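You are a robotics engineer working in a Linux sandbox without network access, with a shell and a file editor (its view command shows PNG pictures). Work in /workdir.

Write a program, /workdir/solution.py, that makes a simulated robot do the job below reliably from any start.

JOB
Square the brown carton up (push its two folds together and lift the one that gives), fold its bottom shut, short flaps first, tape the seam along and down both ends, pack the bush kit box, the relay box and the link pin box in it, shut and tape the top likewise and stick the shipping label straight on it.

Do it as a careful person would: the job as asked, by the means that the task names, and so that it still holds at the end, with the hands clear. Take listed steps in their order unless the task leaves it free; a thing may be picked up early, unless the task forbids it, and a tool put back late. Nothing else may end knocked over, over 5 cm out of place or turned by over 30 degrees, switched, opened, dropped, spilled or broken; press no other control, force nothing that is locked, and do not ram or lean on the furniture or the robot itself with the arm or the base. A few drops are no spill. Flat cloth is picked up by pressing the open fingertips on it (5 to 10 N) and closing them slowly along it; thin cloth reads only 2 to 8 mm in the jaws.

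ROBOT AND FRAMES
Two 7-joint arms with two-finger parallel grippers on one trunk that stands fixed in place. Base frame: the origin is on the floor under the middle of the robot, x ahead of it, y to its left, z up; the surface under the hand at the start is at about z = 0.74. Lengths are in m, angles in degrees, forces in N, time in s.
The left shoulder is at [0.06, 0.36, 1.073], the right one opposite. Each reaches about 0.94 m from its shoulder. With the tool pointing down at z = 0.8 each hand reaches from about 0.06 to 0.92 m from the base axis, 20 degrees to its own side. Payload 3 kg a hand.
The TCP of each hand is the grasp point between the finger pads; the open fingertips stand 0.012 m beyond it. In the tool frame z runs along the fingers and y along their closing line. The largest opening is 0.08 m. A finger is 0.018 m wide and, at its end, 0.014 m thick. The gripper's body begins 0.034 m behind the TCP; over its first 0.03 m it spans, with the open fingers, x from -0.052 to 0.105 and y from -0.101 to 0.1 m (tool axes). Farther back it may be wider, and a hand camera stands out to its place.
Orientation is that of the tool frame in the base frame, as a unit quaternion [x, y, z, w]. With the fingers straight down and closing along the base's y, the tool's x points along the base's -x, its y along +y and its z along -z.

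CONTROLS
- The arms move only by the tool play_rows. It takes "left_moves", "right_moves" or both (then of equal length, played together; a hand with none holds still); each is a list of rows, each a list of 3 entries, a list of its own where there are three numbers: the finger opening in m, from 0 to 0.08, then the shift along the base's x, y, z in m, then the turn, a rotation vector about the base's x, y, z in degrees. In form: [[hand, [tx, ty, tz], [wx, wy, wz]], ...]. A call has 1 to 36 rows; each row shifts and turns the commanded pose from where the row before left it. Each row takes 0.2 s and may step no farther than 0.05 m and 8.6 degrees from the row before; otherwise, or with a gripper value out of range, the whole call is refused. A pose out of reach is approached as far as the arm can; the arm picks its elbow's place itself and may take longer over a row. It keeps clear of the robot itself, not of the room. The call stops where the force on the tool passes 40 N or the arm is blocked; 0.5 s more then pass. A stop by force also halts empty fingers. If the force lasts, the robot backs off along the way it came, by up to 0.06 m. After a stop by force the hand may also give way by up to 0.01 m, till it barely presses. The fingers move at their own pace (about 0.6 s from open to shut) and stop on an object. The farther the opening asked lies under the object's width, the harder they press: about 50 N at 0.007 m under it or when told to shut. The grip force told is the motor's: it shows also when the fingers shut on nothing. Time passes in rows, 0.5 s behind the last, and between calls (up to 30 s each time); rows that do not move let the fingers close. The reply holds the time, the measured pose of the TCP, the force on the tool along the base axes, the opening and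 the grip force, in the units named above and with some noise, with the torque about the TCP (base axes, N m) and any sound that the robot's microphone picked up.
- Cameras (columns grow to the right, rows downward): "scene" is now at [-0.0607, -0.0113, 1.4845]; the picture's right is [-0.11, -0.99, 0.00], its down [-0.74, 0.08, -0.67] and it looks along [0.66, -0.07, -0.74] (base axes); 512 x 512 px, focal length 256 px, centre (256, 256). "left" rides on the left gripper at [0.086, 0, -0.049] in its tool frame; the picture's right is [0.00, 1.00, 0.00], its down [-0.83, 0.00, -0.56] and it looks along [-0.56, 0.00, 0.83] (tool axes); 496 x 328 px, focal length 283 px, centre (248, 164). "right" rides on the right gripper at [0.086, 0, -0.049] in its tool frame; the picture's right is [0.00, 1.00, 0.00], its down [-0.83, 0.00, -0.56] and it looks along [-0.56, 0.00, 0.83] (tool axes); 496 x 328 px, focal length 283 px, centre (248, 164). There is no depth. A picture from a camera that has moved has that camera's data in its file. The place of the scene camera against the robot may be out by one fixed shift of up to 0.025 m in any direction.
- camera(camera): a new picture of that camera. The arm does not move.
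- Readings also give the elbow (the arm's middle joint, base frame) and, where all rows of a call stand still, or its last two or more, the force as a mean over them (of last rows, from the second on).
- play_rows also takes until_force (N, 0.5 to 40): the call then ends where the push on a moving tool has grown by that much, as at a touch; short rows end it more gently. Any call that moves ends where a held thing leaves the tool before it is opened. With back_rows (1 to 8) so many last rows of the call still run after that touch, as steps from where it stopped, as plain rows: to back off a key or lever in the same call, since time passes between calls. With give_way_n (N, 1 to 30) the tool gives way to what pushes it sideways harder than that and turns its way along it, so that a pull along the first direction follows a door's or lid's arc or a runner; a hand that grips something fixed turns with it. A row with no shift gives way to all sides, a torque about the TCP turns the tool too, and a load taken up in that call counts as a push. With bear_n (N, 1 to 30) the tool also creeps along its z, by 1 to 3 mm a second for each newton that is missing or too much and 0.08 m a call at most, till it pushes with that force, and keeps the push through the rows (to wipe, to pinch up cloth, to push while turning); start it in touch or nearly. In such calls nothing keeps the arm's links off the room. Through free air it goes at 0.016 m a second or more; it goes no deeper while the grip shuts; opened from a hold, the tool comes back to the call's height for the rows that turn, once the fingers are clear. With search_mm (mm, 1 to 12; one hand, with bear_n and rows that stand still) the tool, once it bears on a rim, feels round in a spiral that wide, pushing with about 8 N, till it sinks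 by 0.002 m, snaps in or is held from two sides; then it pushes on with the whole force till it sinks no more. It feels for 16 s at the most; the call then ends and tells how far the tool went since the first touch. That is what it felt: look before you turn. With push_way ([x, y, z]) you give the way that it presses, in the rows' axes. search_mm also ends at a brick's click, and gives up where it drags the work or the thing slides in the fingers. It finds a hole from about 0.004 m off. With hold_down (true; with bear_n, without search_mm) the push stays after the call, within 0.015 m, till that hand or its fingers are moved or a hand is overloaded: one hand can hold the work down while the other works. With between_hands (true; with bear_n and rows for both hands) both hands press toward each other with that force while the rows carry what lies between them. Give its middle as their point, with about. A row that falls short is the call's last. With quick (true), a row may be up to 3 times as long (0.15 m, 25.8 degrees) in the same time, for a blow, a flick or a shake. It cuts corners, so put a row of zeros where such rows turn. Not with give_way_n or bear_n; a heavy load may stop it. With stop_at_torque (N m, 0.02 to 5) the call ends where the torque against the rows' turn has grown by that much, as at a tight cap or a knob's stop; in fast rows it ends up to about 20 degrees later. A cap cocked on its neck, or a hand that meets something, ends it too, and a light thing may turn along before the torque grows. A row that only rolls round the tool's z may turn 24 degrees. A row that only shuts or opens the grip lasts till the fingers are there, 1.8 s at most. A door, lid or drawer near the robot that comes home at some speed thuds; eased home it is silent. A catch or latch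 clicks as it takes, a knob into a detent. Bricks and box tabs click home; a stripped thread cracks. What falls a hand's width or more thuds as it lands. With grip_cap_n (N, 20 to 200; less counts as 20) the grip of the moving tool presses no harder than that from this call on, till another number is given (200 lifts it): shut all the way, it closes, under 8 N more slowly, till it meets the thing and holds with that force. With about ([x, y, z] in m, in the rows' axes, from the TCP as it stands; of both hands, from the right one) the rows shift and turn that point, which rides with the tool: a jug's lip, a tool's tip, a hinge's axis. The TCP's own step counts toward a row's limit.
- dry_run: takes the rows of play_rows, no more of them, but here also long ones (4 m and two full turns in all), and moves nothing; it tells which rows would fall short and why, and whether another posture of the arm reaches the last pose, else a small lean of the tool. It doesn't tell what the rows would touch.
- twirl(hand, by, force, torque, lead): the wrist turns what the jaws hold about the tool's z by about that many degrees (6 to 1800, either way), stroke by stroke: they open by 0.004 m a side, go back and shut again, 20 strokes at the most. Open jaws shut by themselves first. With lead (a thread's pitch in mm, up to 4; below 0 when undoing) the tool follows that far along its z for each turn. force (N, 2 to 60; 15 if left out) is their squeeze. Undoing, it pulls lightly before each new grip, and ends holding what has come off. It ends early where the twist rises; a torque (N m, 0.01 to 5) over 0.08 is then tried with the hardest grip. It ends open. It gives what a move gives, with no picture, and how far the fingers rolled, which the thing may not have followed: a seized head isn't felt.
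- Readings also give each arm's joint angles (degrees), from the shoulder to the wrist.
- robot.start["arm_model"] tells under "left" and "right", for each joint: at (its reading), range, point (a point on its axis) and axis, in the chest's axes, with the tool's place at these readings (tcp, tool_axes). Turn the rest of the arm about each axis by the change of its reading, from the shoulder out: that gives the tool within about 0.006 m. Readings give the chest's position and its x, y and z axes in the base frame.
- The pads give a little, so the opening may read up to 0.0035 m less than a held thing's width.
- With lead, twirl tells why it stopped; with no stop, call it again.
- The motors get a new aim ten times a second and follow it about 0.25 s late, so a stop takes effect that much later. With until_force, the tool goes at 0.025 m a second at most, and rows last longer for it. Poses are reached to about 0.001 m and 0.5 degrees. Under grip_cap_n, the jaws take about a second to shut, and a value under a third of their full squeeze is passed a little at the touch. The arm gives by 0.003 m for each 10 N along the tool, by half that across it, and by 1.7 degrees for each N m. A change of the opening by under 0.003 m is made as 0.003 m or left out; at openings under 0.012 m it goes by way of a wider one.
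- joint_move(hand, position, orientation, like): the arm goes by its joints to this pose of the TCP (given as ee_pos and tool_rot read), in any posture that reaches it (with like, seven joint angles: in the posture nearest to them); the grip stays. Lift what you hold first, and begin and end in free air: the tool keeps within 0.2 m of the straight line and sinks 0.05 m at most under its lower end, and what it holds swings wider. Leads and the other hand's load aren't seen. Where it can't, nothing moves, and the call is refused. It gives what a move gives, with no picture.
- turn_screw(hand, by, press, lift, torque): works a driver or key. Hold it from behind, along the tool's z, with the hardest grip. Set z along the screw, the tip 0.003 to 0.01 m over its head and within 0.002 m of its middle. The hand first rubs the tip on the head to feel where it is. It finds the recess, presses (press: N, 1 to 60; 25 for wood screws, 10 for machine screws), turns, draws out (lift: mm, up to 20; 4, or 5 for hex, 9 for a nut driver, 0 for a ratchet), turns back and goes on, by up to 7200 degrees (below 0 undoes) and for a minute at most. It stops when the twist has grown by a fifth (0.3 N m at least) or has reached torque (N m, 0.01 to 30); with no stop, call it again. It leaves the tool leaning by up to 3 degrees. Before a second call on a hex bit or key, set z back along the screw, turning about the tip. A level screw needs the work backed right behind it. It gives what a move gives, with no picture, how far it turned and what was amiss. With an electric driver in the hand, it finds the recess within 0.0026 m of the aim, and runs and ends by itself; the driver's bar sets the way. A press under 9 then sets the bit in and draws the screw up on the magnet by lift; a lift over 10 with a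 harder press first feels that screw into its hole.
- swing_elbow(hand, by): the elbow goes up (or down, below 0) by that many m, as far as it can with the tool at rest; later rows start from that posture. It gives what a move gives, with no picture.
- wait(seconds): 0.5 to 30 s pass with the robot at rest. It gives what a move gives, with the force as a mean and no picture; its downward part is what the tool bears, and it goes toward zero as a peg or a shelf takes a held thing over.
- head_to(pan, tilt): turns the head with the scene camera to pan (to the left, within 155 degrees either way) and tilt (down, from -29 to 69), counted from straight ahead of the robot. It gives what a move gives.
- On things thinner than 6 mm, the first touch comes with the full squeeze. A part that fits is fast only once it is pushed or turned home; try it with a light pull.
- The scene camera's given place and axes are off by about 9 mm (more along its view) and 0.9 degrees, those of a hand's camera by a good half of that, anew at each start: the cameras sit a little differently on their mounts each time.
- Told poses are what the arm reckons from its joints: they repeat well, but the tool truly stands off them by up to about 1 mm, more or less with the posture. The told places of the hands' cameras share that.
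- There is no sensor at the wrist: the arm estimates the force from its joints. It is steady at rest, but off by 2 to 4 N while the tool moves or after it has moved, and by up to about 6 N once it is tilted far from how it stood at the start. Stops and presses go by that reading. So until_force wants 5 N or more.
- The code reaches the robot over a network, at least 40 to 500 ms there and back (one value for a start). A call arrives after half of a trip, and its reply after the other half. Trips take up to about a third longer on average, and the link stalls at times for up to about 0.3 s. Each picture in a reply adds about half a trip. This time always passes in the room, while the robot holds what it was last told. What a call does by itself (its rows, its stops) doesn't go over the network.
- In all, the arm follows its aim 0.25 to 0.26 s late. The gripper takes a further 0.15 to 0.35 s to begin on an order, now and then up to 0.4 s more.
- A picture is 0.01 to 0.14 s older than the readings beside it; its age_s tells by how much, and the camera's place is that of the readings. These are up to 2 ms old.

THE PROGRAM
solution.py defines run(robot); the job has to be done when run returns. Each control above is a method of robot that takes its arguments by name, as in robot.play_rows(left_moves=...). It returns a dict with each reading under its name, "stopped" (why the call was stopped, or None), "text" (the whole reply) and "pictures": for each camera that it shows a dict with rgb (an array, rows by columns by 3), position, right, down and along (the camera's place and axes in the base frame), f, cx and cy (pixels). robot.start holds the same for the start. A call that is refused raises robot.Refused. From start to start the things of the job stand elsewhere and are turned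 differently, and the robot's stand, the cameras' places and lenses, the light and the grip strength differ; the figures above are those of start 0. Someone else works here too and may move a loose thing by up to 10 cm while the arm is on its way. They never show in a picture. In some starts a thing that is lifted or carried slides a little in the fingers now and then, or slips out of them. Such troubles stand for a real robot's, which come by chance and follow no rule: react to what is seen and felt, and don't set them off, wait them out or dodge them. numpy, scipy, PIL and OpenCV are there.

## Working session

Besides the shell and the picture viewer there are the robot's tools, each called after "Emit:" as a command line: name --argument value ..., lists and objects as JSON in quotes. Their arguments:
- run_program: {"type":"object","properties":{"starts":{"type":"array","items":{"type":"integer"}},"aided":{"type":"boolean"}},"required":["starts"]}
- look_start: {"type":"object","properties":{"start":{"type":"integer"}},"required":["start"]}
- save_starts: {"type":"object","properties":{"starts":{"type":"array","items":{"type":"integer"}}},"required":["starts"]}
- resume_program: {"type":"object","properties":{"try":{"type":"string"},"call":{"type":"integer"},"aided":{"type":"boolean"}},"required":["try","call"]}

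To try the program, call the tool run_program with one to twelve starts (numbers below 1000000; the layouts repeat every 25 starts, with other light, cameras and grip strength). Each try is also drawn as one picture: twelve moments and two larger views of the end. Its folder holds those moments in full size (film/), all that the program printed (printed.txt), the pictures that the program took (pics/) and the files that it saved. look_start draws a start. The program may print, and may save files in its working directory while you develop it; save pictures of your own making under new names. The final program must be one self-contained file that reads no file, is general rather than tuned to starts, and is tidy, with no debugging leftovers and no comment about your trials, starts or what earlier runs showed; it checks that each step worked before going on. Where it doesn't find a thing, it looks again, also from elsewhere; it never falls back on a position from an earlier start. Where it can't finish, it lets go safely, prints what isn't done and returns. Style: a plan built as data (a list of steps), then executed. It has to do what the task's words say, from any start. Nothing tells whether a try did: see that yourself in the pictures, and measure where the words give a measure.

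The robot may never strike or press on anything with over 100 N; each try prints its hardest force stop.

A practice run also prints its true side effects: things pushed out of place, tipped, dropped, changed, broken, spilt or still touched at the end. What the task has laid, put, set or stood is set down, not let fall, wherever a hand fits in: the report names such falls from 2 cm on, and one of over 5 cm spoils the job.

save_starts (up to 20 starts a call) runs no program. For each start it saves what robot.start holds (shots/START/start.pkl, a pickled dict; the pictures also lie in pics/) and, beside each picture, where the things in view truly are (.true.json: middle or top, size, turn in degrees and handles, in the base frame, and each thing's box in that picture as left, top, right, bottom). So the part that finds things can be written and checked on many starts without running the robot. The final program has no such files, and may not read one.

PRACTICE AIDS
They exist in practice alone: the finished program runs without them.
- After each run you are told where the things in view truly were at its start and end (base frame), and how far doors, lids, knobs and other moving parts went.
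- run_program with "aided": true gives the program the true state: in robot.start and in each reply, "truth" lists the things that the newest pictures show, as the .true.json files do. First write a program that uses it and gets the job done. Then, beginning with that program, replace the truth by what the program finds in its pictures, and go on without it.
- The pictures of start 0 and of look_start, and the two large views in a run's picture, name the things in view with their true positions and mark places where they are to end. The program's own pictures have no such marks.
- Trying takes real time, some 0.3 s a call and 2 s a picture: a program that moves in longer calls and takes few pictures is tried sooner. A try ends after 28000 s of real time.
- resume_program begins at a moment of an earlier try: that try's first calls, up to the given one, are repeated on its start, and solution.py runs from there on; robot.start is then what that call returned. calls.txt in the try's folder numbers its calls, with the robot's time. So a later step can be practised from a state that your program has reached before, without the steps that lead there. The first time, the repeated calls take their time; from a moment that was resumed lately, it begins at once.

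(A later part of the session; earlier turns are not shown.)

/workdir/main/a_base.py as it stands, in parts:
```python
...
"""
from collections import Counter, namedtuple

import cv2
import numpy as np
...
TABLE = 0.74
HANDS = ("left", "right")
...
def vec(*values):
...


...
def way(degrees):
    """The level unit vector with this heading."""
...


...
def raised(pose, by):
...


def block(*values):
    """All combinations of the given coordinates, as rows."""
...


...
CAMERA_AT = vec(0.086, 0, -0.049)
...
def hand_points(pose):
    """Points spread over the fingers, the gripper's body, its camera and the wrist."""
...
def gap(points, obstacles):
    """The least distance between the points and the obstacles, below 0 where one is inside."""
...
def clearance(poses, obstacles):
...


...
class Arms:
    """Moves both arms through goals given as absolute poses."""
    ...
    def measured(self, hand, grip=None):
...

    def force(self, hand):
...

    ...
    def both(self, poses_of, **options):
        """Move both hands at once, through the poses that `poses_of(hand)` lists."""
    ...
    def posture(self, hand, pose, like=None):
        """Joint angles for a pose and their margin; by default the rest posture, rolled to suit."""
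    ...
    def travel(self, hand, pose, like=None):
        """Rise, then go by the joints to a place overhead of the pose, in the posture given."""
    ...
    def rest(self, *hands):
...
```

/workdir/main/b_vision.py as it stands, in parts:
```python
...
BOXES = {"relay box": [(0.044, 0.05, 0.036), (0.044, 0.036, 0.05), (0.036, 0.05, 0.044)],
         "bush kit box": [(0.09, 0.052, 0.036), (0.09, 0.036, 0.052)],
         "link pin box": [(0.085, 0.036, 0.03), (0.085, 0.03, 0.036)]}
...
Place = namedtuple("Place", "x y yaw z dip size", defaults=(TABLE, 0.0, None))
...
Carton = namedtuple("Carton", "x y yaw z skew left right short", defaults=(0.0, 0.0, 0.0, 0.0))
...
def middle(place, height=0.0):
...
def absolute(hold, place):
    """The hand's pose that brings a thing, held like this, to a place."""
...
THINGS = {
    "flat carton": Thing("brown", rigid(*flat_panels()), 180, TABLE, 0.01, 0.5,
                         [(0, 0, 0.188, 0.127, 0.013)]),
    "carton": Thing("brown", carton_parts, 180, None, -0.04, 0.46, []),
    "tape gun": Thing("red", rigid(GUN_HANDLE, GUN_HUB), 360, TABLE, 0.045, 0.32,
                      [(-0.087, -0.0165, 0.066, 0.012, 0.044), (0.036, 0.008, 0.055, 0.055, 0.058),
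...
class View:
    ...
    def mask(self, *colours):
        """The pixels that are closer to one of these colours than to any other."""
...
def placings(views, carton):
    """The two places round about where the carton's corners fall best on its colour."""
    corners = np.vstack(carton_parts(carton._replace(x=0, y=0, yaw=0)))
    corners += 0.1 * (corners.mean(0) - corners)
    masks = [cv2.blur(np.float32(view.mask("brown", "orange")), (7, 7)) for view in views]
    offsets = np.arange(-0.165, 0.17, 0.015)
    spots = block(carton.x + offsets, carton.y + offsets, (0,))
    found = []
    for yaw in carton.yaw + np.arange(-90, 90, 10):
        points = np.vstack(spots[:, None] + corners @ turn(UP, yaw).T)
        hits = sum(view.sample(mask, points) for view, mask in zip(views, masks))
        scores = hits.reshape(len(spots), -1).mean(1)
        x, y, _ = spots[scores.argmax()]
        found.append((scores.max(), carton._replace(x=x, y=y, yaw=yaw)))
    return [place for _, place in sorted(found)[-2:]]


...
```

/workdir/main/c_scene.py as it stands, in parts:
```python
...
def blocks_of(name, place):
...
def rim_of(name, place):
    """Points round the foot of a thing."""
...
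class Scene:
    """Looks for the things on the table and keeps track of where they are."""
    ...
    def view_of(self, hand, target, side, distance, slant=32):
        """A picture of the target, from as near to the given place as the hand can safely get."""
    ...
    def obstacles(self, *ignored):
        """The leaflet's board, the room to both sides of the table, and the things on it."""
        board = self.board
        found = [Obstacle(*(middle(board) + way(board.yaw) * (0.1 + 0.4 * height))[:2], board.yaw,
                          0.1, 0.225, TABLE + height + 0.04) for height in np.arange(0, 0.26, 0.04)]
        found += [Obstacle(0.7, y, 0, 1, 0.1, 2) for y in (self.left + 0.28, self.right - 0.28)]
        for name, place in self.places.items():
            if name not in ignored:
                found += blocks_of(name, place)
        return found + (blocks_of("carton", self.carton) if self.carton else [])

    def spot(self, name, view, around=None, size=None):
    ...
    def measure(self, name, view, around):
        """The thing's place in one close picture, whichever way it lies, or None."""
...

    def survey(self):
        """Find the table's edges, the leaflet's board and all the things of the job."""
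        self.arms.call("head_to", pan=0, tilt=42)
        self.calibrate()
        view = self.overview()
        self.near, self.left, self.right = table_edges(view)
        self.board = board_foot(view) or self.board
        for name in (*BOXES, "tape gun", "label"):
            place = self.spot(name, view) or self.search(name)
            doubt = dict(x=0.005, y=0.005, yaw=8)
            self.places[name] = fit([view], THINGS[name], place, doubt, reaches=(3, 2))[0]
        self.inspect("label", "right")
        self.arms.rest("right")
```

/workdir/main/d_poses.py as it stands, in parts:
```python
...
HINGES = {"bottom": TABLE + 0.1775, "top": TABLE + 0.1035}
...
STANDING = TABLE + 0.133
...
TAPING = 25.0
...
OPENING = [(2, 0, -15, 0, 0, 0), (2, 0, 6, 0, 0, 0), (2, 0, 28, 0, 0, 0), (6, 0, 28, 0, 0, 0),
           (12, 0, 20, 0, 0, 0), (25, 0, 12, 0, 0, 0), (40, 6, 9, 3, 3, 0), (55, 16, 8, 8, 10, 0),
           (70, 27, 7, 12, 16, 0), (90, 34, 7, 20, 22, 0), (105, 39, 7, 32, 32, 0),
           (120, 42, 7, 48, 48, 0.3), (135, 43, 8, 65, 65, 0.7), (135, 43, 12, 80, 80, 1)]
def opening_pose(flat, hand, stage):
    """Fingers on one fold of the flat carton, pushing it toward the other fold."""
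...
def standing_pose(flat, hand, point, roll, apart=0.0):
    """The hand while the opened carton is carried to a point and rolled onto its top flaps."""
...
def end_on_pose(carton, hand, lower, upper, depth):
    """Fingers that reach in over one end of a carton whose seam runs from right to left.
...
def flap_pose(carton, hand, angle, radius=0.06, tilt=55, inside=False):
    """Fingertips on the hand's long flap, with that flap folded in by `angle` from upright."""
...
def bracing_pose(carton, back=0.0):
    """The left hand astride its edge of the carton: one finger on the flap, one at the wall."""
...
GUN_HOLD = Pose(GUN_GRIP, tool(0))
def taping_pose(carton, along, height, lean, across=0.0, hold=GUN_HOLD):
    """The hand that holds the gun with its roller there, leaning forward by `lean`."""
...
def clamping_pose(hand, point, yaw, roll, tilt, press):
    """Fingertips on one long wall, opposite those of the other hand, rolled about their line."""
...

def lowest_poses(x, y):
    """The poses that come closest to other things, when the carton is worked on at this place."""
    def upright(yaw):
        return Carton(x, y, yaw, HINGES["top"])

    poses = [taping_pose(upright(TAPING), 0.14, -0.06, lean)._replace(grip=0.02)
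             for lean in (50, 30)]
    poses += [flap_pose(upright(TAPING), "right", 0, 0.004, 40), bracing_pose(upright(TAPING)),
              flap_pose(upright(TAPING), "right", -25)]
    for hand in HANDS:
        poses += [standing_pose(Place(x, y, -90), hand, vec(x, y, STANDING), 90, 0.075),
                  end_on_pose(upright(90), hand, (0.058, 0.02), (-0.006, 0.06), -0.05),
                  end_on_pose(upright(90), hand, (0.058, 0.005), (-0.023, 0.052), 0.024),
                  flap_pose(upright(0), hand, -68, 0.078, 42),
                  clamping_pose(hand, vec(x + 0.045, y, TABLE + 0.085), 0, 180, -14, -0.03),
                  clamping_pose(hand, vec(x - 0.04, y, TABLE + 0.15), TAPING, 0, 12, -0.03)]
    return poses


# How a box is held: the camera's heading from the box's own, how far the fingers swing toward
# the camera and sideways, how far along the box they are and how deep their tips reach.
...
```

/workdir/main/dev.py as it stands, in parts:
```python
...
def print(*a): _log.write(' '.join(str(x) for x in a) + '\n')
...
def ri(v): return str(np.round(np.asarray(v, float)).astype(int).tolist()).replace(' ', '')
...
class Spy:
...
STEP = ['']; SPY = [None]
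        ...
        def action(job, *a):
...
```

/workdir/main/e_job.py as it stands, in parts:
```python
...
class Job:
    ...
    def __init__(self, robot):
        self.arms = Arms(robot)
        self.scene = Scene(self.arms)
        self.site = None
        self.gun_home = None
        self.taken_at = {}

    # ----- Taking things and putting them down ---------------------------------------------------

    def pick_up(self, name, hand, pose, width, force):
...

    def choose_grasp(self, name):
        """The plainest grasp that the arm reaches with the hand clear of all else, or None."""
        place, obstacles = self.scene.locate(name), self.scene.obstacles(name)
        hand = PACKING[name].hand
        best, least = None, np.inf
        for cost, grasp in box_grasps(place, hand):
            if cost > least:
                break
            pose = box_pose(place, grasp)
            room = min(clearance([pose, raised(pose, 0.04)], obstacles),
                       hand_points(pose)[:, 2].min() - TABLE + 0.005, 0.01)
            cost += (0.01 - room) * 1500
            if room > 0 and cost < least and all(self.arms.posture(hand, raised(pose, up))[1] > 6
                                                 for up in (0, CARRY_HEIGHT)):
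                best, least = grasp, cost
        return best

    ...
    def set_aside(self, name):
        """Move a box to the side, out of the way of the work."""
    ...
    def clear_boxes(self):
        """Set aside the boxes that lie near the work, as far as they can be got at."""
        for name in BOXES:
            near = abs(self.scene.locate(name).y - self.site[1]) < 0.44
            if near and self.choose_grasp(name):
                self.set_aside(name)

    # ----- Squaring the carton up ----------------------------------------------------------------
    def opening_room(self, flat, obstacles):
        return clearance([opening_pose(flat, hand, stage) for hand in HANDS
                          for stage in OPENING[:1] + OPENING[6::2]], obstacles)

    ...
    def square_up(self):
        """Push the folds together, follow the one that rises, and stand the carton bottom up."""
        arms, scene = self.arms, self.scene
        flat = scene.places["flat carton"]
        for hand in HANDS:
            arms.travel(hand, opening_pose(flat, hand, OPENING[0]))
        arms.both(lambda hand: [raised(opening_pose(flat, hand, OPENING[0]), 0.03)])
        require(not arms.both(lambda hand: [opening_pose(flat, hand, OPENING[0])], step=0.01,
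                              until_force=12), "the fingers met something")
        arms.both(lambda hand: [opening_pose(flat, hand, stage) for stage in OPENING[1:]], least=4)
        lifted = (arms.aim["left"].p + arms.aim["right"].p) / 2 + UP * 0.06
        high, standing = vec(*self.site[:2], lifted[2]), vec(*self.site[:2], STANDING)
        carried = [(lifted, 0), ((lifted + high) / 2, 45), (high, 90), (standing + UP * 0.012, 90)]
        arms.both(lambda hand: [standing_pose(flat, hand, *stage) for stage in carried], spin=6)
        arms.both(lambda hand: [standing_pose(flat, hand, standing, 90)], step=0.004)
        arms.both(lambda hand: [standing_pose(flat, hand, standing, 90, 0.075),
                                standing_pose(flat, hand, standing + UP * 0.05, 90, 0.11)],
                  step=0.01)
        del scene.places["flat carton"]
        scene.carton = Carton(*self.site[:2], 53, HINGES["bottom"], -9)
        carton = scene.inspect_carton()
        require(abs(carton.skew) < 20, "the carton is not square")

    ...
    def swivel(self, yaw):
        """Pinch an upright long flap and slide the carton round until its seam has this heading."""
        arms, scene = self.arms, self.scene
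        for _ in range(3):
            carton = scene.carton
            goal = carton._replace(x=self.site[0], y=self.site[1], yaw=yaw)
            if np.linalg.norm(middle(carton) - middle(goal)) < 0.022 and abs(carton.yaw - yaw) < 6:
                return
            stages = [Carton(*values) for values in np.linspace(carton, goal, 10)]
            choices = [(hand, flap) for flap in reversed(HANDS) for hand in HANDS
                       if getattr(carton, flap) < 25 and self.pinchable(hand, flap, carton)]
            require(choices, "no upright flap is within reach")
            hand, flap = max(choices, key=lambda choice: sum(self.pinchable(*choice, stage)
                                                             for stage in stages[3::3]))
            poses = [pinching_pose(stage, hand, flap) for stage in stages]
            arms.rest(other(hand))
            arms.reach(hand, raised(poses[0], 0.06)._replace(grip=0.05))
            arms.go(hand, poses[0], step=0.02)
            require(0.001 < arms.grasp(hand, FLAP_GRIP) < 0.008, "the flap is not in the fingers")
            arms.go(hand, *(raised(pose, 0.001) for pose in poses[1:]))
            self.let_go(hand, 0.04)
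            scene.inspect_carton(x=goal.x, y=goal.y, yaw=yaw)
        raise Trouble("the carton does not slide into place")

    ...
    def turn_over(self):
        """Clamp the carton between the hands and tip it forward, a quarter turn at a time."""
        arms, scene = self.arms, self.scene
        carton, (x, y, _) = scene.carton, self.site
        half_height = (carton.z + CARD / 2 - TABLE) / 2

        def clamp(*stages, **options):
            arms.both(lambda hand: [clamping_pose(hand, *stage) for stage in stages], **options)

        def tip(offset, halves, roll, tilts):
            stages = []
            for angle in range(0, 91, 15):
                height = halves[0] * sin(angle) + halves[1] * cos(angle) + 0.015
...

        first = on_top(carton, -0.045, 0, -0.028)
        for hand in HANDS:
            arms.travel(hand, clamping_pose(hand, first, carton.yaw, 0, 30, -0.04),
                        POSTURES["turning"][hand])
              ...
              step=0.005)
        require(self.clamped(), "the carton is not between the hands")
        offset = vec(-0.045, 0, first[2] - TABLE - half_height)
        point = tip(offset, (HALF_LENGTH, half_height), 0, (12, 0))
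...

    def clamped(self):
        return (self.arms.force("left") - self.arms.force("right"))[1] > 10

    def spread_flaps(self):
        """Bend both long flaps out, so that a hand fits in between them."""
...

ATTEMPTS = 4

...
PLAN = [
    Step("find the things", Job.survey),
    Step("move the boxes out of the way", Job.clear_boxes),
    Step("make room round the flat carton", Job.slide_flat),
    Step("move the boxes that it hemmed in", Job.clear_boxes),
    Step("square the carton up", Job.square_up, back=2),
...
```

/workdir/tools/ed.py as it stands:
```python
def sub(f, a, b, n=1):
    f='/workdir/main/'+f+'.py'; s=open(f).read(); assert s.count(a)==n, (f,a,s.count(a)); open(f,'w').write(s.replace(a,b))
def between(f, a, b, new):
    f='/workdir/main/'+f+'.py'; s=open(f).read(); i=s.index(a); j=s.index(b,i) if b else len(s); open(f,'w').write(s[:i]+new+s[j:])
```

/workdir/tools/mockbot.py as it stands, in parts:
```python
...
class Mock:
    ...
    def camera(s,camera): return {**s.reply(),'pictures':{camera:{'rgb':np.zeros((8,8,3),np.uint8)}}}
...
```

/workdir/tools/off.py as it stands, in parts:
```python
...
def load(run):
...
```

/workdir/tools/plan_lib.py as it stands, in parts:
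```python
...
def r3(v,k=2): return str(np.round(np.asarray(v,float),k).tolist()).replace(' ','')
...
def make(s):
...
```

```bash
cd /workdir && cat > x/site.py <<'E'
exec(open('/workdir/tools/plan_lib.py').read())
def cats(x,y):
    up=lambda yaw:Carton(x,y,yaw,HINGES['top'])
    c={'tape':[taping_pose(up(TAPING),0.14,-0.045,lean)._replace(grip=0.02) for lean in (50,30)],
       'flapR':[flap_pose(up(TAPING),'right',0,0.004,40),flap_pose(up(TAPING),'right',-25)],'brace':[bracing_pose(up(TAPING))]}
    for h in HANDS:
        k=h[0]
        c['stand'+k]=[standing_pose(Place(x,y,-90),h,vec(x,y,STANDING),90,0.075)]
        c['end'+k]=[end_on_pose(up(90),h,(0.058,0.02),(-0.006,0.06),-0.05),end_on_pose(up(90),h,(0.058,0.005),(-0.023,0.052),0.024)]
        c['raise'+k]=[flap_pose(up(0),h,-68,0.078,42)]
        c['clamp'+k]=[clamping_pose(h,vec(x+0.045,y,TABLE+0.085),0,180,-14,-0.03),clamping_pose(h,vec(x-0.04,y,TABLE+0.15),TAPING,0,12,-0.03)]
    return c
for s in map(int,sys.argv[1:]):
    j=make(s); sc=j.scene; fixed=sc.obstacles('flat carton',*BOXES); gun=sc.places['tape gun']; x=max(sc.near+0.1,0.63)
    print('layout',s,'gun',r3(gun[:3]),'site',r3(j.site[:2]))
    for y in np.arange(-0.1,0.13,0.03):
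        o={k:clearance(p,fixed) for k,p in cats(x,y).items()}
        o['foot']=min(gap(rim_of('carton',Carton(x,y,yaw,HINGES['bottom'])),fixed) for yaw in range(20,100,10))
        o['gun']=clearance([raised(absolute(GUN_HOLD,gun),u)._replace(grip=0.06) for u in (0,0.05,0.1)],blocks_of('carton',Carton(x,y,TAPING,HINGES['bottom'],0,42,42,85)))
        print('  %.2f'%y,*['%s %d'%(k,v*1e3) for k,v in o.items() if v<0.02])
E
python x/site.py 9 21 8 3 22 23 18 12 17 19
```

```text
layout 9 gun [0.86,0.2,-4.2] site [0.67,0.06]
  -0.10
  -0.07
  -0.04 clampl 17
  -0.01 clampl 8
  0.02 clampl 0
  0.05 clampl 15 foot 17 gun 6
  0.08 foot -6 gun -15
  0.11 foot -11 gun -36
layout 21 gun [0.76,0.27,10.22] site [0.63,0.1]
  -0.10 clampr 12
  -0.07 standl 17
  -0.04 standl -11
  -0.01 standl -4 clampl 17
  0.02 standl 4 clampl 8 gun 0
  0.05 standl -3 clampl 0 gun -16
  0.08 clampl 0 foot 0 gun -28
  0.11 clampl 11 foot -10 gun -41
layout 8 gun [0.72,0.29,10.23] site [0.64,-0.04]
  -0.10 tape -9 clampr 15
  -0.07 tape -11
  -0.04 tape 14 standl 5
  -0.01 standl -9 clampl 4
  0.02 standl -11 clampl 3
  0.05 standl -8 clampl -5 gun -3
  0.08 standl 4 clampl -7 gun -31
  0.11 clampl -12 foot -8 gun -51
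layout 3 gun [0.8,0.31,11.82] site [0.63,-0.04]
  -0.10 flapR 18 clampr -8
  -0.07 clampr 0
  -0.04 standl 15 clampr 14
  -0.01 standl -5
  0.02 standl -4 clampl 17
  0.05 standl 2 clampl 8
  0.08 standl 3 clampl 0
  0.11 clampl 1 foot 5 gun 14
layout 22 gun [0.73,0.36,13.0] site [0.65,0.01]
  -0.10
  -0.07
  -0.04
  -0.01
  0.02 standl 14
  0.05 standl -9
  0.08 standl -8 clampl 5
  0.11 standl 0 clampl 3 gun 4
layout 23 gun [0.74,0.46,1.53] site [0.63,0.01]
  -0.10 clampr 13
  -0.07 clampr -1
  -0.04 tape 19 clampr -5
  -0.01 tape 10 clampr -2
  0.02 tape 0 clampr 3
  0.05 tape -8 clampr 7
  0.08 tape -8 clampr 13
  0.11 tape -10
layout 18 gun [0.78,0.46,-3.72] site [0.64,0.12]
  -0.10 flapR -4 standr 11 endr 6 clampr -30 foot -24
  -0.07 flapR -4 standr 0 endr 2 clampr -30 foot -7
  -0.04 flapR -4 standr 0 endr 2 clampr -25
  -0.01 flapR -4 standr 0 endr 2 raiser 14 clampr -22
  0.02 flapR 14 standr 1 endr 12 raiser 14 clampr -13
  0.05 standr 2 endr 13 raiser 14 clampr -5
  0.08 standr 15 clampr 3
  0.11 standr 15 clampr 10
layout 12 gun [0.82,0.37,-0.78] site [0.64,0.05]
  -0.10 flapR -4 standr -5 endr 2 clampr -28
  -0.07 flapR -4 standr -3 endr 2 raiser 15 clampr -22
  -0.04 flapR 15 standr -1 endr 10 raiser 14 clampr -13
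  -0.01 standr 0 endr 16 raiser 14 clampr -9
  0.02 standr 11 raiser 17 clampr 3
  0.05 standr 14 clampr 12
  0.08 standl 5 standr 14 clampr 13
  0.11 standl 5 clampl 17 standr 14
layout 17 gun [0.73,0.37,-3.0] site [0.63,0.02]
  -0.10 clampr 5
  -0.07 clampr 11
  -0.04 clampr 15
  -0.01
  0.02
  0.05
  0.08 tape 18 standl -9 clampl 3
  0.11 tape 15 standl -2 clampl 2
layout 19 gun [0.81,0.46,-9.47] site [0.63,0.08]
  -0.10 flapR -4 clampr -14 foot 15
  -0.07 flapR -4 clampr -15
  -0.04 flapR 4 clampr -13
  -0.01 clampr -9
  0.02 clampr 4
  0.05 clampr 13
  0.08
  0.11
```

```bash
cd /workdir && cat > x/reach.py <<'E'
exec(open('/workdir/tools/plan_lib.py').read())
from mockbot import Mock
x,y=map(float,sys.argv[2:4]); s=int(sys.argv[1]); j=make(s); sc=j.scene; m=Mock(s,verbose=None); j.arms=sc.arms=Arms(m); j.site=vec(x,y,TABLE)
def require(c,t): pass
sc.snap=lambda n:type('V',(),{'position':j.arms.measured(n).p+j.arms.measured(n).R@CAMERA_AT}) if n!='scene' else None
def inspect(name,hand,side=180):
    sc.view_of(hand,middle(sc.places[name],THINGS[name].height),side,THINGS[name].distance); return sc.places[name]
sc.inspect=inspect; sc.in_fingers=lambda n,h,p,z=None,view=None:Place(0,0,0,0,0,z); sc.tape_shows=lambda *a:True; sc.in_carton=lambda n,h:sc.view_of(h,middle(sc.carton,-.06),180,.36,22) or True
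def fit(v,t,g,d,*a,**k): return g,1.0
out=[]
for i,st in enumerate(PLAN[1:],1):
    k=len(m.log); st.action(j,*st.arguments); L=m.log[k:]
    for h in HANDS:
        mm=min([l[0][h] for l in L if h in l[0]]+[99]); e=max([l[1][h] for l in L if h in l[1]]+[0])
        if e>0.002: out.append('%d%s:e%d'%(i,h[0],e*1e3))
        elif mm<3: out.append('%d%s:m%d'%(i,h[0],mm))
print(s,x,y,*out)
E
nproc; for xy in "0.63 -0.1" "0.63 -0.07" "0.63 -0.04" "0.65 -0.04" "0.67 -0.03" "0.63 0.12" "0.65 0.12" "0.68 0.1"; do python x/reach.py 9 $xy & done; wait
```

```text
2
9 0.63 -0.04 9l:m1 16l:e13 22l:m1 25r:e2
9 0.63 -0.07 9l:e4 16l:e15 22l:e3 25r:e8
9 0.67 -0.03 9l:e36 16l:e6 22l:e22
9 0.65 -0.04 16l:e11 25r:m0
9 0.65 0.12 22l:e5 25r:e15
9 0.63 0.12 9l:m1 22l:e47 25r:e7
9 0.68 0.1 9l:e48 22l:e539 23l:e541 24l:e522 25r:e16
9 0.63 -0.1 9l:e17 16l:e16 22l:e15 25r:e227
```

```bash
cd /workdir && cat > x/op.py <<'E'
exec(open('/workdir/tools/plan_lib.py').read())
j=make(23); sc=j.scene; flat=Place(0.682,0.033,-109.8); sc.places['tape gun']=Place(0.729,0.46,2)
obs=sc.obstacles('flat carton',*BOXES)
for st in OPENING[8:]:
    p=opening_pose(flat,'left',st); pts=hand_points(p)
    print(st,r3(p.p,3),'board %d'%(gap(pts,obs[:7])*1e3),'gun %d'%(gap(pts,blocks_of('tape gun',sc.places['tape gun']))*1e3),'low %.3f'%pts[:,2].min(), r3(p.p-p.R[:,2]*0.24,2), r3(j.arms.posture('left',p)[0],0))
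m=j.arms.chain['left']; print(r3(m.points,3),r3(m.tcp,3))
E
python x/op.py; grep -A3 "#95 STOP" runs/086_start23/log.txt | cut -c1-250 | head -3; cat runs/086_start23/printed.txt | head
```

```text
(70, 27, 7, 12, 16, 0) [0.731,0.194,0.851] board 88 gun 121 low 0.838 [0.75,0.24,1.09] [6.0,41.0,7.0,91.0,10.0,50.0,-105.0]
(90, 34, 7, 20, 22, 0) [0.727,0.182,0.873] board 98 gun 134 low 0.858 [0.75,0.26,1.1] [4.0,40.0,8.0,90.0,18.0,55.0,-110.0]
(105, 39, 7, 32, 32, 0) [0.724,0.172,0.886] board 103 gun 139 low 0.861 [0.77,0.29,1.09] [1.0,42.0,10.0,87.0,28.0,61.0,-117.0]
(120, 42, 7, 48, 48, 0.3) [0.721,0.164,0.895] board 93 gun 131 low 0.840 [0.78,0.33,1.06] [-3.0,45.0,11.0,83.0,41.0,71.0,-124.0]
(135, 43, 8, 65, 65, 0.7) [0.72,0.162,0.9] board 77 gun 131 low 0.817 [0.79,0.37,1.0] [-7.0,52.0,13.0,77.0,51.0,83.0,-128.0]
(135, 43, 12, 80, 80, 1) [0.719,0.161,0.901] board 66 gun 95 low 0.800 [0.8,0.38,0.94] [-10.0,59.0,15.0,71.0,59.0,93.0,-130.0]
[[0.06,0.36,1.073],[0.06,0.36,1.073],[-0.07,0.374,1.36],[0.002,0.355,1.394],[0.362,0.278,1.257],[0.362,0.278,1.257],[0.449,0.261,1.15]] [0.449,0.261,1.05]
   #95 STOP stopped in row 15 (left hand): the force on the tool passed its limit at 40 N (the reading [2,2,2] [0,0,2]
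   TROUBLE #95 stopped in row 15 (left hand): the force on the tool passed its limit at 40 N (the readings are from after the stop); the commanded pose is now the measured one @ square_up:1469,both:273
Could not square the carton up: stopped in row 15 (left hand): the force on the tool passed its limit at 40 N (the readings are from after the stop); the commanded pose is now the measured one
```

```bash
cd /workdir && python - <<'E'
exec(open('tools/ed.py').read())
between('d_poses','def lowest_poses(x, y):','# How a box is held','''def standing_poses(x, y):
    """The poses that come closest to other things, when the carton is first stood at this place."""
    return [standing_pose(Place(x, y, -90), hand, vec(x, y, STANDING), 90, 0.075) for hand in HANDS]


def closing_poses(x, y):
    """The same for folding and taping it."""
    taping, end_on = (Carton(x, y, yaw, HINGES["top"]) for yaw in (TAPING, 90))
    poses = [taping_pose(taping, 0.14, -0.04, lean)._replace(grip=0.02) for lean in (50, 30)]
    poses += [flap_pose(taping, "right", 0, 0.004, 40), flap_pose(taping, "right", -25),
              bracing_pose(taping)]
    for hand in HANDS:
        poses += [end_on_pose(end_on, hand, (0.058, 0.02), (-0.006, 0.06), -0.05),
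                  end_on_pose(end_on, hand, (0.058, 0.005), (-0.023, 0.052), 0.024),
                  clamping_pose(hand, vec(x - 0.04, y, TABLE + 0.15), TAPING, 0, 12, -0.03)]
    return poses


def packing_poses(x, y):
    """The same for setting it down right way up, and packing it."""
    return [pose for hand in HANDS for pose in (
        clamping_pose(hand, vec(x + 0.045, y, TABLE + 0.085), 0, 180, -14, -0.03),
        flap_pose(Carton(x, y, 0, HINGES["top"]), hand, -68, 0.078, 42))]


''')
between('e_job','    def survey(self):','    def choose_grasp','''    def choose_site(self, poses_at, liked, obstacles, needed=()):
        """A spot for the carton near the one liked, with room for the hands in these poses.

        The carton itself keeps clear of the obstacles, and of the hand poses that are `needed`.
        """
        def merit(site):
            x, y, _ = site
            cartons = [Carton(x, y, yaw, HINGES["bottom"]) for yaw in (TAPING, 55, 90)]
            room = min(clearance(poses_at(x, y), obstacles), 0.025,
                       gap(np.vstack([rim_of("carton", at) for at in cartons]), obstacles) - 0.02,
                       *(clearance([pose], blocks_of("carton", cartons[0])) for pose in needed))
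            stretch = max(np.hypot(x - 0.06, y - 0.36) - 0.7, 0)
            return room - 0.1 * np.linalg.norm(site - liked) - 0.5 * stretch

        nearest = max(self.scene.near + 0.1, 0.63)
        return max(block(nearest + np.arange(4) * 0.01, np.arange(-0.08, 0.13, 0.01), (TABLE,)),
                   key=merit)

    def survey(self):
        """Find everything, and choose the spot where the carton is folded and taped."""
        scene = self.scene
        scene.survey()
        grasp = absolute(GUN_HOLD, scene.places["tape gun"])._replace(grip=0.06)
        self.site = self.choose_site(closing_poses, vec(0.66, 0.03, TABLE),
                                     scene.obstacles("flat carton", *BOXES),
                                     [raised(grasp, up) for up in (0, 0.05, 0.1)])

''')
sub('e_job','''        flat = scene.places["flat carton"]
        for hand in HANDS:
            arms.travel(hand, opening_pose''','''        flat = scene.places["flat carton"]
        x, y, _ = self.choose_site(standing_poses, self.site, scene.obstacles("flat carton"))
        for hand in HANDS:
            arms.travel(hand, opening_pose''')
sub('e_job','vec(*self.site[:2], lifted[2]), vec(*self.site[:2], STANDING)','vec(x, y, lifted[2]), vec(x, y, STANDING)')
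sub('e_job','Carton(*self.site[:2], 53,','Carton(x, y, 53,')
sub('e_job','''        carton, (x, y, _) = scene.carton, self.site
''','''        carton = scene.carton
        x, y, _ = self.choose_site(packing_poses, self.site, scene.obstacles("carton"))
''')
sub('c_scene','''        for name, place in self.places.items():
            if name not in ignored:
                found += blocks_of(name, place)
        return found + (blocks_of("carton", self.carton) if self.carton else [])
''','''        for name, place in {**self.places, "carton": self.carton}.items():
            if place and name not in ignored:
                found += blocks_of(name, place)
        return found
''')
sub('c_scene','''        self.inspect("label", "right")
        self.arms.rest("right")
''','''        for name, hand in (("label", "right"), ("tape gun", "left")):
            self.inspect(name, hand)
            self.arms.rest(hand)
''')
sub('c_scene','view.mask("brown", "orange")','view.mask("brown", "orange")') if 0 else None
E
cat > x/site2.py <<'E'
exec(open('/workdir/tools/plan_lib.py').read())
for s in range(25):
    t0=time.time(); j=make(s); t=time.time()-t0; sc=j.scene; fixed=sc.obstacles('flat carton',*BOXES); gun=sc.places['tape gun']; x,y,_=j.site
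    g=clearance([raised(absolute(GUN_HOLD,gun),u)._replace(grip=0.06) for u in (0,0.05,0.1)],blocks_of('carton',Carton(x,y,TAPING,HINGES['bottom'],0,42,42,85)))
    a=j.choose_site(standing_poses,j.site,fixed); b=j.choose_site(packing_poses,j.site,fixed)
    print(s,r3(j.site[:2]),'%d gun %d |'%(clearance(closing_poses(x,y),fixed)*1e3,g*1e3),r3(a[:2]),'%d |'%(clearance(standing_poses(*a[:2]),fixed)*1e3),r3(b[:2]),'%d'%(clearance(packing_poses(*b[:2]),fixed)*1e3),'%.1fs'%t)
E
python x/site2.py
```

```text
0 [0.68,0.1] 28 gun 61 | [0.68,0.07] 30 | [0.68,0.1] 31 0.9s
1 [0.68,0.04] 39 gun 153 | [0.68,0.06] 28 | [0.68,0.11] 22 0.9s
2 [0.66,0.03] 57 gun 92 | [0.66,0.03] 38 | [0.66,0.03] 36 0.8s
3 [0.66,0.03] 33 gun 25 | [0.63,-0.05] 25 | [0.66,0.02] 17 0.9s
4 [0.66,0.03] 56 gun 187 | [0.66,0.03] 38 | [0.65,0.04] 25 0.8s
5 [0.66,0.03] 45 gun 63 | [0.65,-0.01] 25 | [0.66,0.03] 26 1.1s
6 [0.63,0.05] 24 gun 51 | [0.63,0.02] 24 | [0.63,0.09] 16 0.8s
7 [0.66,0.03] 63 gun 105 | [0.66,0.03] 45 | [0.66,0.03] 43 0.9s
8 [0.63,0.02] 25 gun 23 | [0.63,-0.06] 24 | [0.64,-0.03] 24 0.9s
9 [0.64,0.02] 57 gun 24 | [0.64,0.02] 31 | [0.63,-0.04] 17 0.8s
10 [0.66,0.03] 49 gun 175 | [0.66,0.03] 32 | [0.65,0.04] 26 0.8s
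11 [0.66,0.03] 44 gun 90 | [0.66,0.03] 25 | [0.66,0.03] 25 0.8s
12 [0.66,0.05] 25 gun 81 | [0.64,0.05] 14 | [0.63,0.09] 19 1.1s
13 [0.66,0.03] 44 gun 182 | [0.66,0.03] 38 | [0.66,0.06] 24 0.8s
14 [0.65,0.04] 26 gun 185 | [0.63,0.04] 25 | [0.64,0.12] 25 0.9s
15 [0.66,0.03] 54 gun 153 | [0.66,0.03] 41 | [0.65,0.04] 26 0.9s
16 [0.66,0.03] 44 gun 123 | [0.66,0.03] 39 | [0.66,0.05] 26 0.8s
17 [0.63,0.01] 24 gun 119 | [0.63,0.01] 39 | [0.63,0.01] 30 0.8s
18 [0.64,0.1] 27 gun 129 | [0.64,0.1] 14 | [0.64,0.12] 12 1.0s
19 [0.64,0.03] 25 gun 201 | [0.64,0.03] 25 | [0.63,0.11] 25 1.0s
20 [0.66,0.03] 34 gun 210 | [0.66,0.03] 44 | [0.63,0.03] 27 0.9s
21 [0.66,-0.0] 35 gun 24 | [0.63,-0.08] 26 | [0.63,-0.04] 23 0.9s
22 [0.65,0.03] 32 gun 86 | [0.65,0.01] 28 | [0.65,0.03] 26 0.8s
23 [0.63,-0.04] 19 gun 259 | [0.63,-0.04] 79 | [0.63,0.11] 25 0.8s
24 [0.66,0.03] 35 gun 190 | [0.66,0.03] 38 | [0.63,0.01] 25 0.8s
```

```bash
cd /workdir && python - <<'E'
exec(open('tools/ed.py').read())
sub('e_job','''            stretch = max(np.hypot(x - 0.06, y - 0.36) - 0.7, 0)
''','''            stretch = max(np.hypot(x - 0.06, y - 0.36) - 0.7, np.hypot(x - 0.06, y + 0.36) - 0.75, 0)
''')
E
cat > x/openlog.py <<'E'
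_call = Arms.call
def call(self, control, **kw):
    if control == 'play_rows' and STEP[0].startswith('square') and len(kw) == 2 and len(kw['left_moves']) == 16:
        for i in range(0, 16, 2):
            rep = _call(self, control, left_moves=kw['left_moves'][i:i + 2], right_moves=kw['right_moves'][i:i + 2]); self.robot.camera(camera='scene')
            print('   row', i + 2, ri(self.force('left')), ri(self.force('right')), ri(self.reading['left_ft_torque']), r3(self.reading['left_elbow'], 2), ri(self.reading['left_joint angles']), SPY[0].truth.get('brown carton left wall', {}).get('now'))
            if rep['stopped']: break
        return rep
    return _call(self, control, **kw)
Arms.call = call
E
tools/B from=086_start23:4 last=4 tries=1 extra=x/openlog.py
```

```text
resume 086_start23 call 89 | calls.txt: 166 331.8 s joint_move
```

Emit:
resume_program --try "086_start23" --call 89 --aided true

```text
start 23: the program ran to its end; ended at 243 s after 31 calls; force stops 0; side effects: none; picture: runs/087_start23/film.png
truly, at the start (base frame, m): bush kit box middle [0.697, -0.281, 0.758], turned 156.0 degrees; brown carton inside top [0.686, 0.116, 0.818], turned -111.0 degrees; relay box middle [0.559, 0.2, 0.758], turned 109.0 degrees; link pin box middle [0.649, 0.275, 0.755], turned 1.0 degrees; shipping label middle [0.825, -0.205, 0.815], turned -113.0 degrees; brown carton right wall middle [0.662, -0.073, 0.744], turned to 2.0 degrees (shut 90.0, open 0.0); brown carton right bottom flap middle [0.583, -0.043, 0.744], turned to -0.0 degrees (shut 90.0, open 0.0); brown carton back wall middle [0.675, -0.04, 0.751], turned to 178.0 degrees (shut 90.0, open 0.0); brown carton back bottom flap middle [0.591, -0.009, 0.751],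 turned to 0.0 degrees (shut 90.0, open 0.0); brown carton right top flap middle [0.742, -0.103, 0.744], turned to -0.0 degrees (shut 90.0, open 0.0); brown carton back top flap middle [0.758, -0.071, 0.751], turned to 0.0 degrees (shut 90.0, open 0.0); label feeder middle [0.849, -0.216, 0.777], turned -113.0 degrees; brown carton left bottom flap middle [0.66, 0.163, 0.748], turned to 0.0 degrees (shut 90.0, open 0.0); brown carton front bottom flap middle [0.644, 0.132, 0.742], turned to 0.0 degrees (shut 90.0, open 0.0); brown carton left wall middle [0.74, 0.133, 0.748], turned to 2.0 degrees (shut 90.0, open 0.0)
truly, at the end (base frame, m): brown carton middle [0.582, 0.08, 0.866], turned -130.0 degrees; bush kit box middle [0.66, -0.51, 0.758], turned -90.0 degrees; brown carton inside top [0.641, 0.031, 0.911], turned -130.0 degrees; relay box middle [0.659, 0.585, 0.758], turned 0.0 degrees; link pin box middle [0.761, 0.614, 0.755], turned -89.0 degrees; shipping label middle [0.825, -0.205, 0.815], turned -113.0 degrees; brown carton right bottom flap middle [0.576, -0.046, 0.951], turned to -0.0 degrees (shut 90.0, open 0.0); brown carton front bottom flap middle [0.582, 0.08, 0.955], turned to 0.0 degrees (shut 90.0, open 0.0); brown carton left bottom flap middle [0.719, 0.126, 0.951], turned to 0.0 degrees (shut 90.0, open 0.0); brown carton back bottom flap middle [0.714, 0.001, 0.955], turned to -0.0 degrees (shut 90.0, open 0.0); brown carton right wall middle [0.577, -0.046, 0.866], turned to 99.0 degrees (shut 90.0, open 0.0); brown carton left wall middle [0.719, 0.126, 0.866], turned to 99.0 degrees (shut 90.0, open 0.0); brown carton back wall middle [0.714, 0.001, 0.866], turned to 81.0 degrees (shut 90.0, open 0.0); brown carton right top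 flap middle [0.576, -0.046, 0.782], turned to -0.0 degrees (shut 90.0, open 0.0); brown carton front top flap middle [0.582, 0.079, 0.778], turned to 0.8 degrees (shut 90.0, open 0.0)
truly, parts that move: brown carton right wall turns from 90 (shut) to 0 (open) degrees: 2 at the start, 2 to 135 on the way, 99 at the end; brown carton right bottom flap turns from 90 (shut) to 0 (open) degrees: -0 at the start, -0 to -0 on the way, -0 at the end; brown carton back wall turns from 90 (shut) to 0 (open) degrees: 178 at the start, 45 to 178 on the way, 81 at the end; brown carton back bottom flap turns from 90 (shut) to 0 (open) degrees: 0 at the start, 0 to 0 on the way, -0 at the end; brown carton right top flap turns from 90 (shut) to 0 (open) degrees: -0 at the start, -0 to -0 on the way, -0 at the end; brown carton back top flap turns from 90 (shut) to 0 (open) degrees: 0 at the start, -0.1 to 0 on the way, -0.1 at the end; brown carton left bottom flap turns from 90 (shut) to 0 (open) degrees: 0 at the start, 0 to 0 on the way, 0 at the end; brown carton front bottom flap turns from 90 (shut) to 0 (open) degrees: 0 at the start, 0 to 0 on the way, 0 at the end
```

```bash
cd /workdir && W=170 tools/L 30
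```

```text
/workdir/runs/087_start23/
[4] square the carton up #89 t187 real 0
   row 2 [1,2,0] [-1,-2,-1] [0,0,0] [0.33,0.36,1.25] [-6,42,20,89,15,56,-109] 95.9
   row 4 [2,2,1] [-1,-2,0] [0,0,0] [0.33,0.37,1.25] [-9,43,23,88,19,59,-112] 110.5
   row 6 [2,1,1] [-1,0,0] [0,0,0] [0.34,0.39,1.24] [-12,46,26,86,23,63,-115] 119.1
   row 8 [0,2,-2] [0,-1,0] [0,0,0] [0.34,0.4,1.23] [-16,49,29,84,28,67,-118] 127.7
   row 10 [1,2,0] [1,-1,0] [0,0,0] [0.35,0.41,1.21] [-18,52,30,81,33,72,-121] 135.0
   row 12 [7,17,1] [-7,-16,-1] [0,0,0] [0.36,0.42,1.19] [-20,56,32,77,36,77,-122] 135.0
   row 14 [6,16,0] [-5,-16,0] [0,0,0] [0.36,0.43,1.17] [-22,60,34,74,38,81,-123] 135.0
   row 16 [7,19,1] [-6,-16,0] [0,0,0] [0.37,0.44,1.15] [-24,65,36,71,41,85,-124] 135.0
   fit carton [0.6493,0.0409] 50.4 z0.917 [-9,0,2,1] q0.81 | true [0.641,0.031,0.911] -130 b:0,0,0,0 t:0,0,0,0 w99
end #120 t243 real 68
```

```bash
cd /workdir && cat > x/openlog.py <<'E'
_call = Arms.call
def call(self, control, **kw):
    if control == 'play_rows' and STEP[0].startswith('square') and len(kw) == 2 and len(kw['left_moves']) == 16:
        rep = _call(self, control, **kw); print(rep['text'][:900])
        for c in ('scene', 'left', 'right'): self.robot.camera(camera=c)
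        for h in HANDS: print(h, r3(self.measured(h).p - self.aim[h].p, 4))
        raise SystemExit
    return _call(self, control, **kw)
Arms.call = call
E
tools/B from=086_start23:4 last=4 tries=1 extra=x/openlog.py
```

```text
resume 086_start23 call 89 | calls.txt: 166 331.8 s joint_move
```

Emit:
resume_program --try "086_start23" --call 89 --aided true

```text
start 23: the program ran to its end; ended at 211 s after 9 calls; force stops 0; side effects: parcel is still touched; parcel right is still touched; parcel back is still touched; parcel left is still touched; picture: runs/088_start23/film.png
truly, at the start (base frame, m): bush kit box middle [0.697, -0.281, 0.758], turned 156.0 degrees; brown carton inside top [0.686, 0.116, 0.818], turned -111.0 degrees; relay box middle [0.559, 0.2, 0.758], turned 109.0 degrees; link pin box middle [0.649, 0.275, 0.755], turned 1.0 degrees; shipping label middle [0.825, -0.205, 0.815], turned -113.0 degrees; brown carton right wall middle [0.662, -0.073, 0.744], turned to 2.0 degrees (shut 90.0, open 0.0); brown carton right bottom flap middle [0.583, -0.043, 0.744], turned to -0.0 degrees (shut 90.0, open 0.0); brown carton back wall middle [0.675, -0.04, 0.751], turned to 178.0 degrees (shut 90.0, open 0.0); brown carton back bottom flap middle [0.591, -0.009, 0.751], turned to 0.0 degrees (shut 90.0, open 0.0); brown carton right top flap middle [0.742, -0.103, 0.744], turned to -0.0 degrees (shut 90.0, open 0.0); brown carton back top flap middle [0.758, -0.071, 0.751], turned to 0.0 degrees (shut 90.0, open 0.0); label feeder middle [0.849, -0.216, 0.777], turned -113.0 degrees; brown carton left bottom flap middle [0.66, 0.163, 0.748], turned to 0.0 degrees (shut 90.0, open 0.0); brown carton front bottom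 flap middle [0.644, 0.132, 0.742], turned to 0.0 degrees (shut 90.0, open 0.0); brown carton left wall middle [0.74, 0.133, 0.748], turned to 2.0 degrees (shut 90.0, open 0.0)
truly, at the end (base frame, m): brown carton middle [0.705, 0.085, 0.824], turned -110.0 degrees; bush kit box middle [0.66, -0.51, 0.758], turned -90.0 degrees; brown carton inside top [0.643, 0.045, 0.874], turned -110.0 degrees; relay box middle [0.659, 0.585, 0.758], turned 0.0 degrees; link pin box middle [0.761, 0.614, 0.755], turned -89.0 degrees; brown carton right wall middle [0.678, 0.009, 0.817], turned to 135.0 degrees (shut 90.0, open 0.0); brown carton left wall middle [0.728, 0.148, 0.983], turned to 135.0 degrees (shut 90.0, open 0.0); brown carton right bottom flap middle [0.598, 0.038, 0.817], turned to -0.0 degrees (shut 90.0, open 0.0); brown carton left bottom flap middle [0.648, 0.177, 0.983], turned to 0.0 degrees (shut 90.0, open 0.0); brown carton back wall middle [0.7, 0.073, 0.976], turned to 45.0 degrees (shut 90.0, open 0.0); brown carton right top flap middle [0.758, -0.02, 0.817], turned to -0.0 degrees (shut 90.0, open 0.0); brown carton left top flap middle [0.808, 0.12, 0.983], turned to 0.0 degrees (shut 90.0, open 0.0); brown carton front bottom flap middle [0.621, 0.115, 0.824], turned to -0.0 degrees (shut 90.0, open 0.0); brown carton back bottom flap middle [0.617, 0.103, 0.976], turned to 0.0 degrees (shut 90.0, open 0.0); brown carton front top flap middle [0.788, 0.055, 0.824], turned to 0.1 degrees (shut 90.0, open 0.0); brown carton back top flap middle [0.784, 0.043, 0.976], turned to 0.0 degrees (shut 90.0, open 0.0)
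truly, parts that move: brown carton right wall turns from 90 (shut) to 0 (open) degrees: 2 at the start, 2 to 135 on the way, 135 at the end; brown carton right bottom flap turns from 90 (shut) to 0 (open) degrees: -0 at the start, -0 to -0 on the way, -0 at the end; brown carton back wall turns from 90 (shut) to 0 (open) degrees: 178 at the start, 45 to 178 on the way, 45 at the end; brown carton back bottom flap turns from 90 (shut) to 0 (open) degrees: 0 at the start, 0 to 0 on the way, 0 at the end; brown carton right top flap turns from 90 (shut) to 0 (open) degrees: -0 at the start, -0 to -0 on the way, -0 at the end; brown carton back top flap turns from 90 (shut) to 0 (open) degrees: 0 at the start, 0 to 0 on the way, 0 at the end; brown carton left bottom flap turns from 90 (shut) to 0 (open) degrees: 0 at the start, 0 to 0 on the way, 0 at the end; brown carton front bottom flap turns from 90 (shut) to 0 (open) degrees: 0 at the start, 0 to 0 on the way, -0 at the end
```

```bash
cd /workdir && W=170 tools/L 30
```

```text
/workdir/runs/088_start23/
[4] square the carton up #89 t187 real 0
clock: 210.2
left_ee_pos: [0.7234, 0.1698, 0.9019]
left_tool_rot: [0.626, 0.442, -0.525, 0.371]
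left_wrist_force: [7.1, 14.6, 3.4]
left_ft_torque: [0.08, -0.01, -0.47]
left_grip_width: 0.04
left_grasp_force: 0.5
left_joint angles: [-23.3, 64.6, 35.5, 71.3, 41.7, 85.4, -123.8]
left_elbow: [0.3679, 0.4401, 1.1481]
right_ee_pos: [0.6633, -0.006, 0.8922]
right_tool_rot: [-0.439, 0.627, 0.369, 0.527]
right_wrist_force: [-6.4, -12.8, 4.2]
right_ft_torque: [-0.07, 0.03, 0.02]
right_grip_width: 0.04
right_grasp_force: 0.3
right_joint angles: [-42.4, 95.9, 78.1, 116.8, 9.6, -6.1, -109.4]
right_elbow: [0.345, -0.511, 1.024]
left joints allow a turn about the tool's z of: [110.0, -250.0]
right joints allow a turn about the tool's z of: [280.0, -140.0]
chest position: [-0.0002, 0.0002, 1.073]
chest axes: [[1.0, 0.0, 0.0002], [0.0, 1.0, 0.0], [-0.0002, 0.0, 1.0]]
head pan, tilt: [0.1, 42.0]
left [0.0035,0.0091,0.001]
right [0.0008,-0.0072,0.0023]
end #98 t210 real 30
```

```bash
cd /workdir && python - <<'E'
exec(open('tools/ed.py').read())
sub('a_base','from collections import Counter, namedtuple\n','from collections import Counter, namedtuple\nfrom contextlib import suppress\n')
sub('e_job','''        arms.both(lambda hand: [opening_pose(flat, hand, stage) for stage in OPENING[1:]], least=4)
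''','''        through(OPENING[1:-2], least=4)
        with suppress(Trouble):  # where the walls meet their stops, a force stop does no harm
            through(OPENING[-2:], least=6)
        through(OPENING[-1:], least=3)
''')
sub('e_job','''        require(not arms.both(lambda hand: [opening_pose(flat, hand, OPENING[0])], step=0.01,
                              until_force=12), "the fingers met something")
''','''        require(not through(OPENING[:1], step=0.01, until_force=12), "the fingers met something")
''')
sub('e_job','''        x, y, _ = self.choose_site(standing_poses, self.site, scene.obstacles("flat carton"))
''','''        x, y, _ = self.choose_site(standing_poses, self.site, scene.obstacles("flat carton"))

        def through(stages, **options):
            return arms.both(lambda hand: [opening_pose(flat, hand, stage) for stage in stages],
                             **options)

''')
sub('e_job','OPENING[:1] + OPENING[6::2]','OPENING[:1] + OPENING[7::2]')
sub('e_job','ATTEMPTS = 4','ATTEMPTS = 6')
sub('e_job','''            if near and self.choose_grasp(name):
                self.set_aside(name)
''','''            if near and name not in self.cleared and self.choose_grasp(name):
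                self.set_aside(name)
                self.cleared.add(name)
''')
sub('e_job','''        self.taken_at = {}

''','''        self.taken_at = {}
        self.cleared = set()

''')
sub('e_job','''        require(self.clamped(), "the carton is not between the hands")
''','''        require((arms.force("left") - arms.force("right"))[1] > 10,
                "the carton is not between the hands")
''')
sub('e_job','''    def clamped(self):
        return (self.arms.force("left") - self.arms.force("right"))[1] > 10

''','')
E
cat > x/v7.py <<'E'
import sys,glob; sys.path.insert(0,'/workdir/tools')
from off import *
for s,n in ((8,83),(18,98),(19,124)):
    S,c=load(f'086_start{s}'); st=pickle.load(open(f'/workdir/runs/086_start{s}/state1.pkl','rb'))
    for k in c: c[k].mount=st['cams'][k][0]
    sc=Scene(None); sc.left,sc.right=.7,-.7
    for x in [x for x in S if n-12<x['n']<=n]:
        t=x['truth'].get('brown carton inside'); m=vec(*t['top'])+0.075*way(t['yaw'])+0.045*way(t['yaw']+90)
        p=sc.measure('flat carton',x['view'],Place(*m[:2],0)); print(s,x['n'],x['camera'],p and r3(vec(*p[:2])-m[:2]))
E
python x/v7.py; for s in 21 23 18; do python tools/dry.py $s 2>&1 | grep -v "gap" | grep -v "^[0-9]* [a-z][a-z]" | cut -c1-100 | tr '\n' ';'; echo; done
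```

```text
8 73 scene [-0.001,-0.0]
8 75 right [-0.001,0.001]
8 77 scene [-0.001,-0.0]
8 79 right [-0.001,0.001]
8 81 scene [-0.001,-0.0]
8 83 right [-0.001,0.0]
18 88 scene [0.001,0.001]
18 90 left [0.003,-0.001]
18 92 scene [0.001,0.001]
18 94 left [0.002,-0.001]
18 96 scene [0.001,0.001]
18 98 left [0.002,-0.001]
19 114 scene [0.0,0.0]
19 116 left [-0.002,-0.0]
19 118 scene [0.0,0.0]
19 120 left [-0.002,-0.001]
19 122 scene [0.0,0.0]
19 124 left [-0.002,-0.0]
166 l m 1 e0 z1.00 [1,63,13,48,92,56,116]  <<<;167 l m 5 e0 z1.00 [0,61,13,51,93,56,114]  <<<;261 l m 0 e12 z0.85 [39,30,-7,93,4,58,119]  <<<;262 l m 0 e6 z0.93 [44,37,-12,95,9,49,118]  <<<;263 l m 1 e0 z0.82 [47,50,-16,92,18,41,113]  <<<;265 l m 3 e0 z0.85 [53,31,-23,92,14,59,116]  <<<;266 l m 2 e0 z1.01 [54,27,-25,86,12,69,117]  <<<;384 l m 5 e0 z0.92 [3,70,10,44,96,59,111]  <<<;455 1040.800000000051;
 41 l m29 e0 z0.87 [-19,70,35,61,41,89,-121] r m 3 e0 z0.86 [-40,96,79,113,13,-5,-112]  <<<; 42 l m29 e0 z0.87 [-19,70,35,61,41,89,-121] r m 3 e0 z0.86 [-40,96,79,113,13,-5,-112]  <<<;126 l m 1 e0 z1.01 [8,3,41,137,159,50,-4]  <<<;127 l m 5 e0 z1.01 [8,3,41,136,158,50,-3]  <<<;343 l m 2 e0 z1.01 [20,-7,30,147,161,53,3]  <<<;344 l m 1 e0 z0.93 [19,14,29,137,160,59,-11]  <<<;345 l m 5 e0 z0.93 [19,14,29,137,159,59,-10]  <<<;445 1021.2000000000481;
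124 l m 4 e0 z1.01 [6,-60,12,170,114,59,56]  <<<;136 l m 5 e0 z1.01 [6,-37,28,162,138,58,33]  <<<;342 l m 0 e9 z1.01 [9,-52,9,174,120,61,42]  <<<;354 l m 1 e0 z1.01 [11,-23,22,164,142,64,17]  <<<;426 r m 0 e34 z0.87 [11,29,11,141,33,-33,75]  <<<;427 r m 0 e32 z0.85 [24,38,-7,130,22,-32,89]  <<<;428 r m 0 e0 z0.86 [24,38,-6,130,22,-32,89]  <<<;429 r m 0 e30 z0.86 [56,17,-33,155,22,-32,96]  <<<;433 r m 2 e0 z0.89 [63,44,-12,105,62,-16,56]  <<<;456 1042.8000000000513;
```

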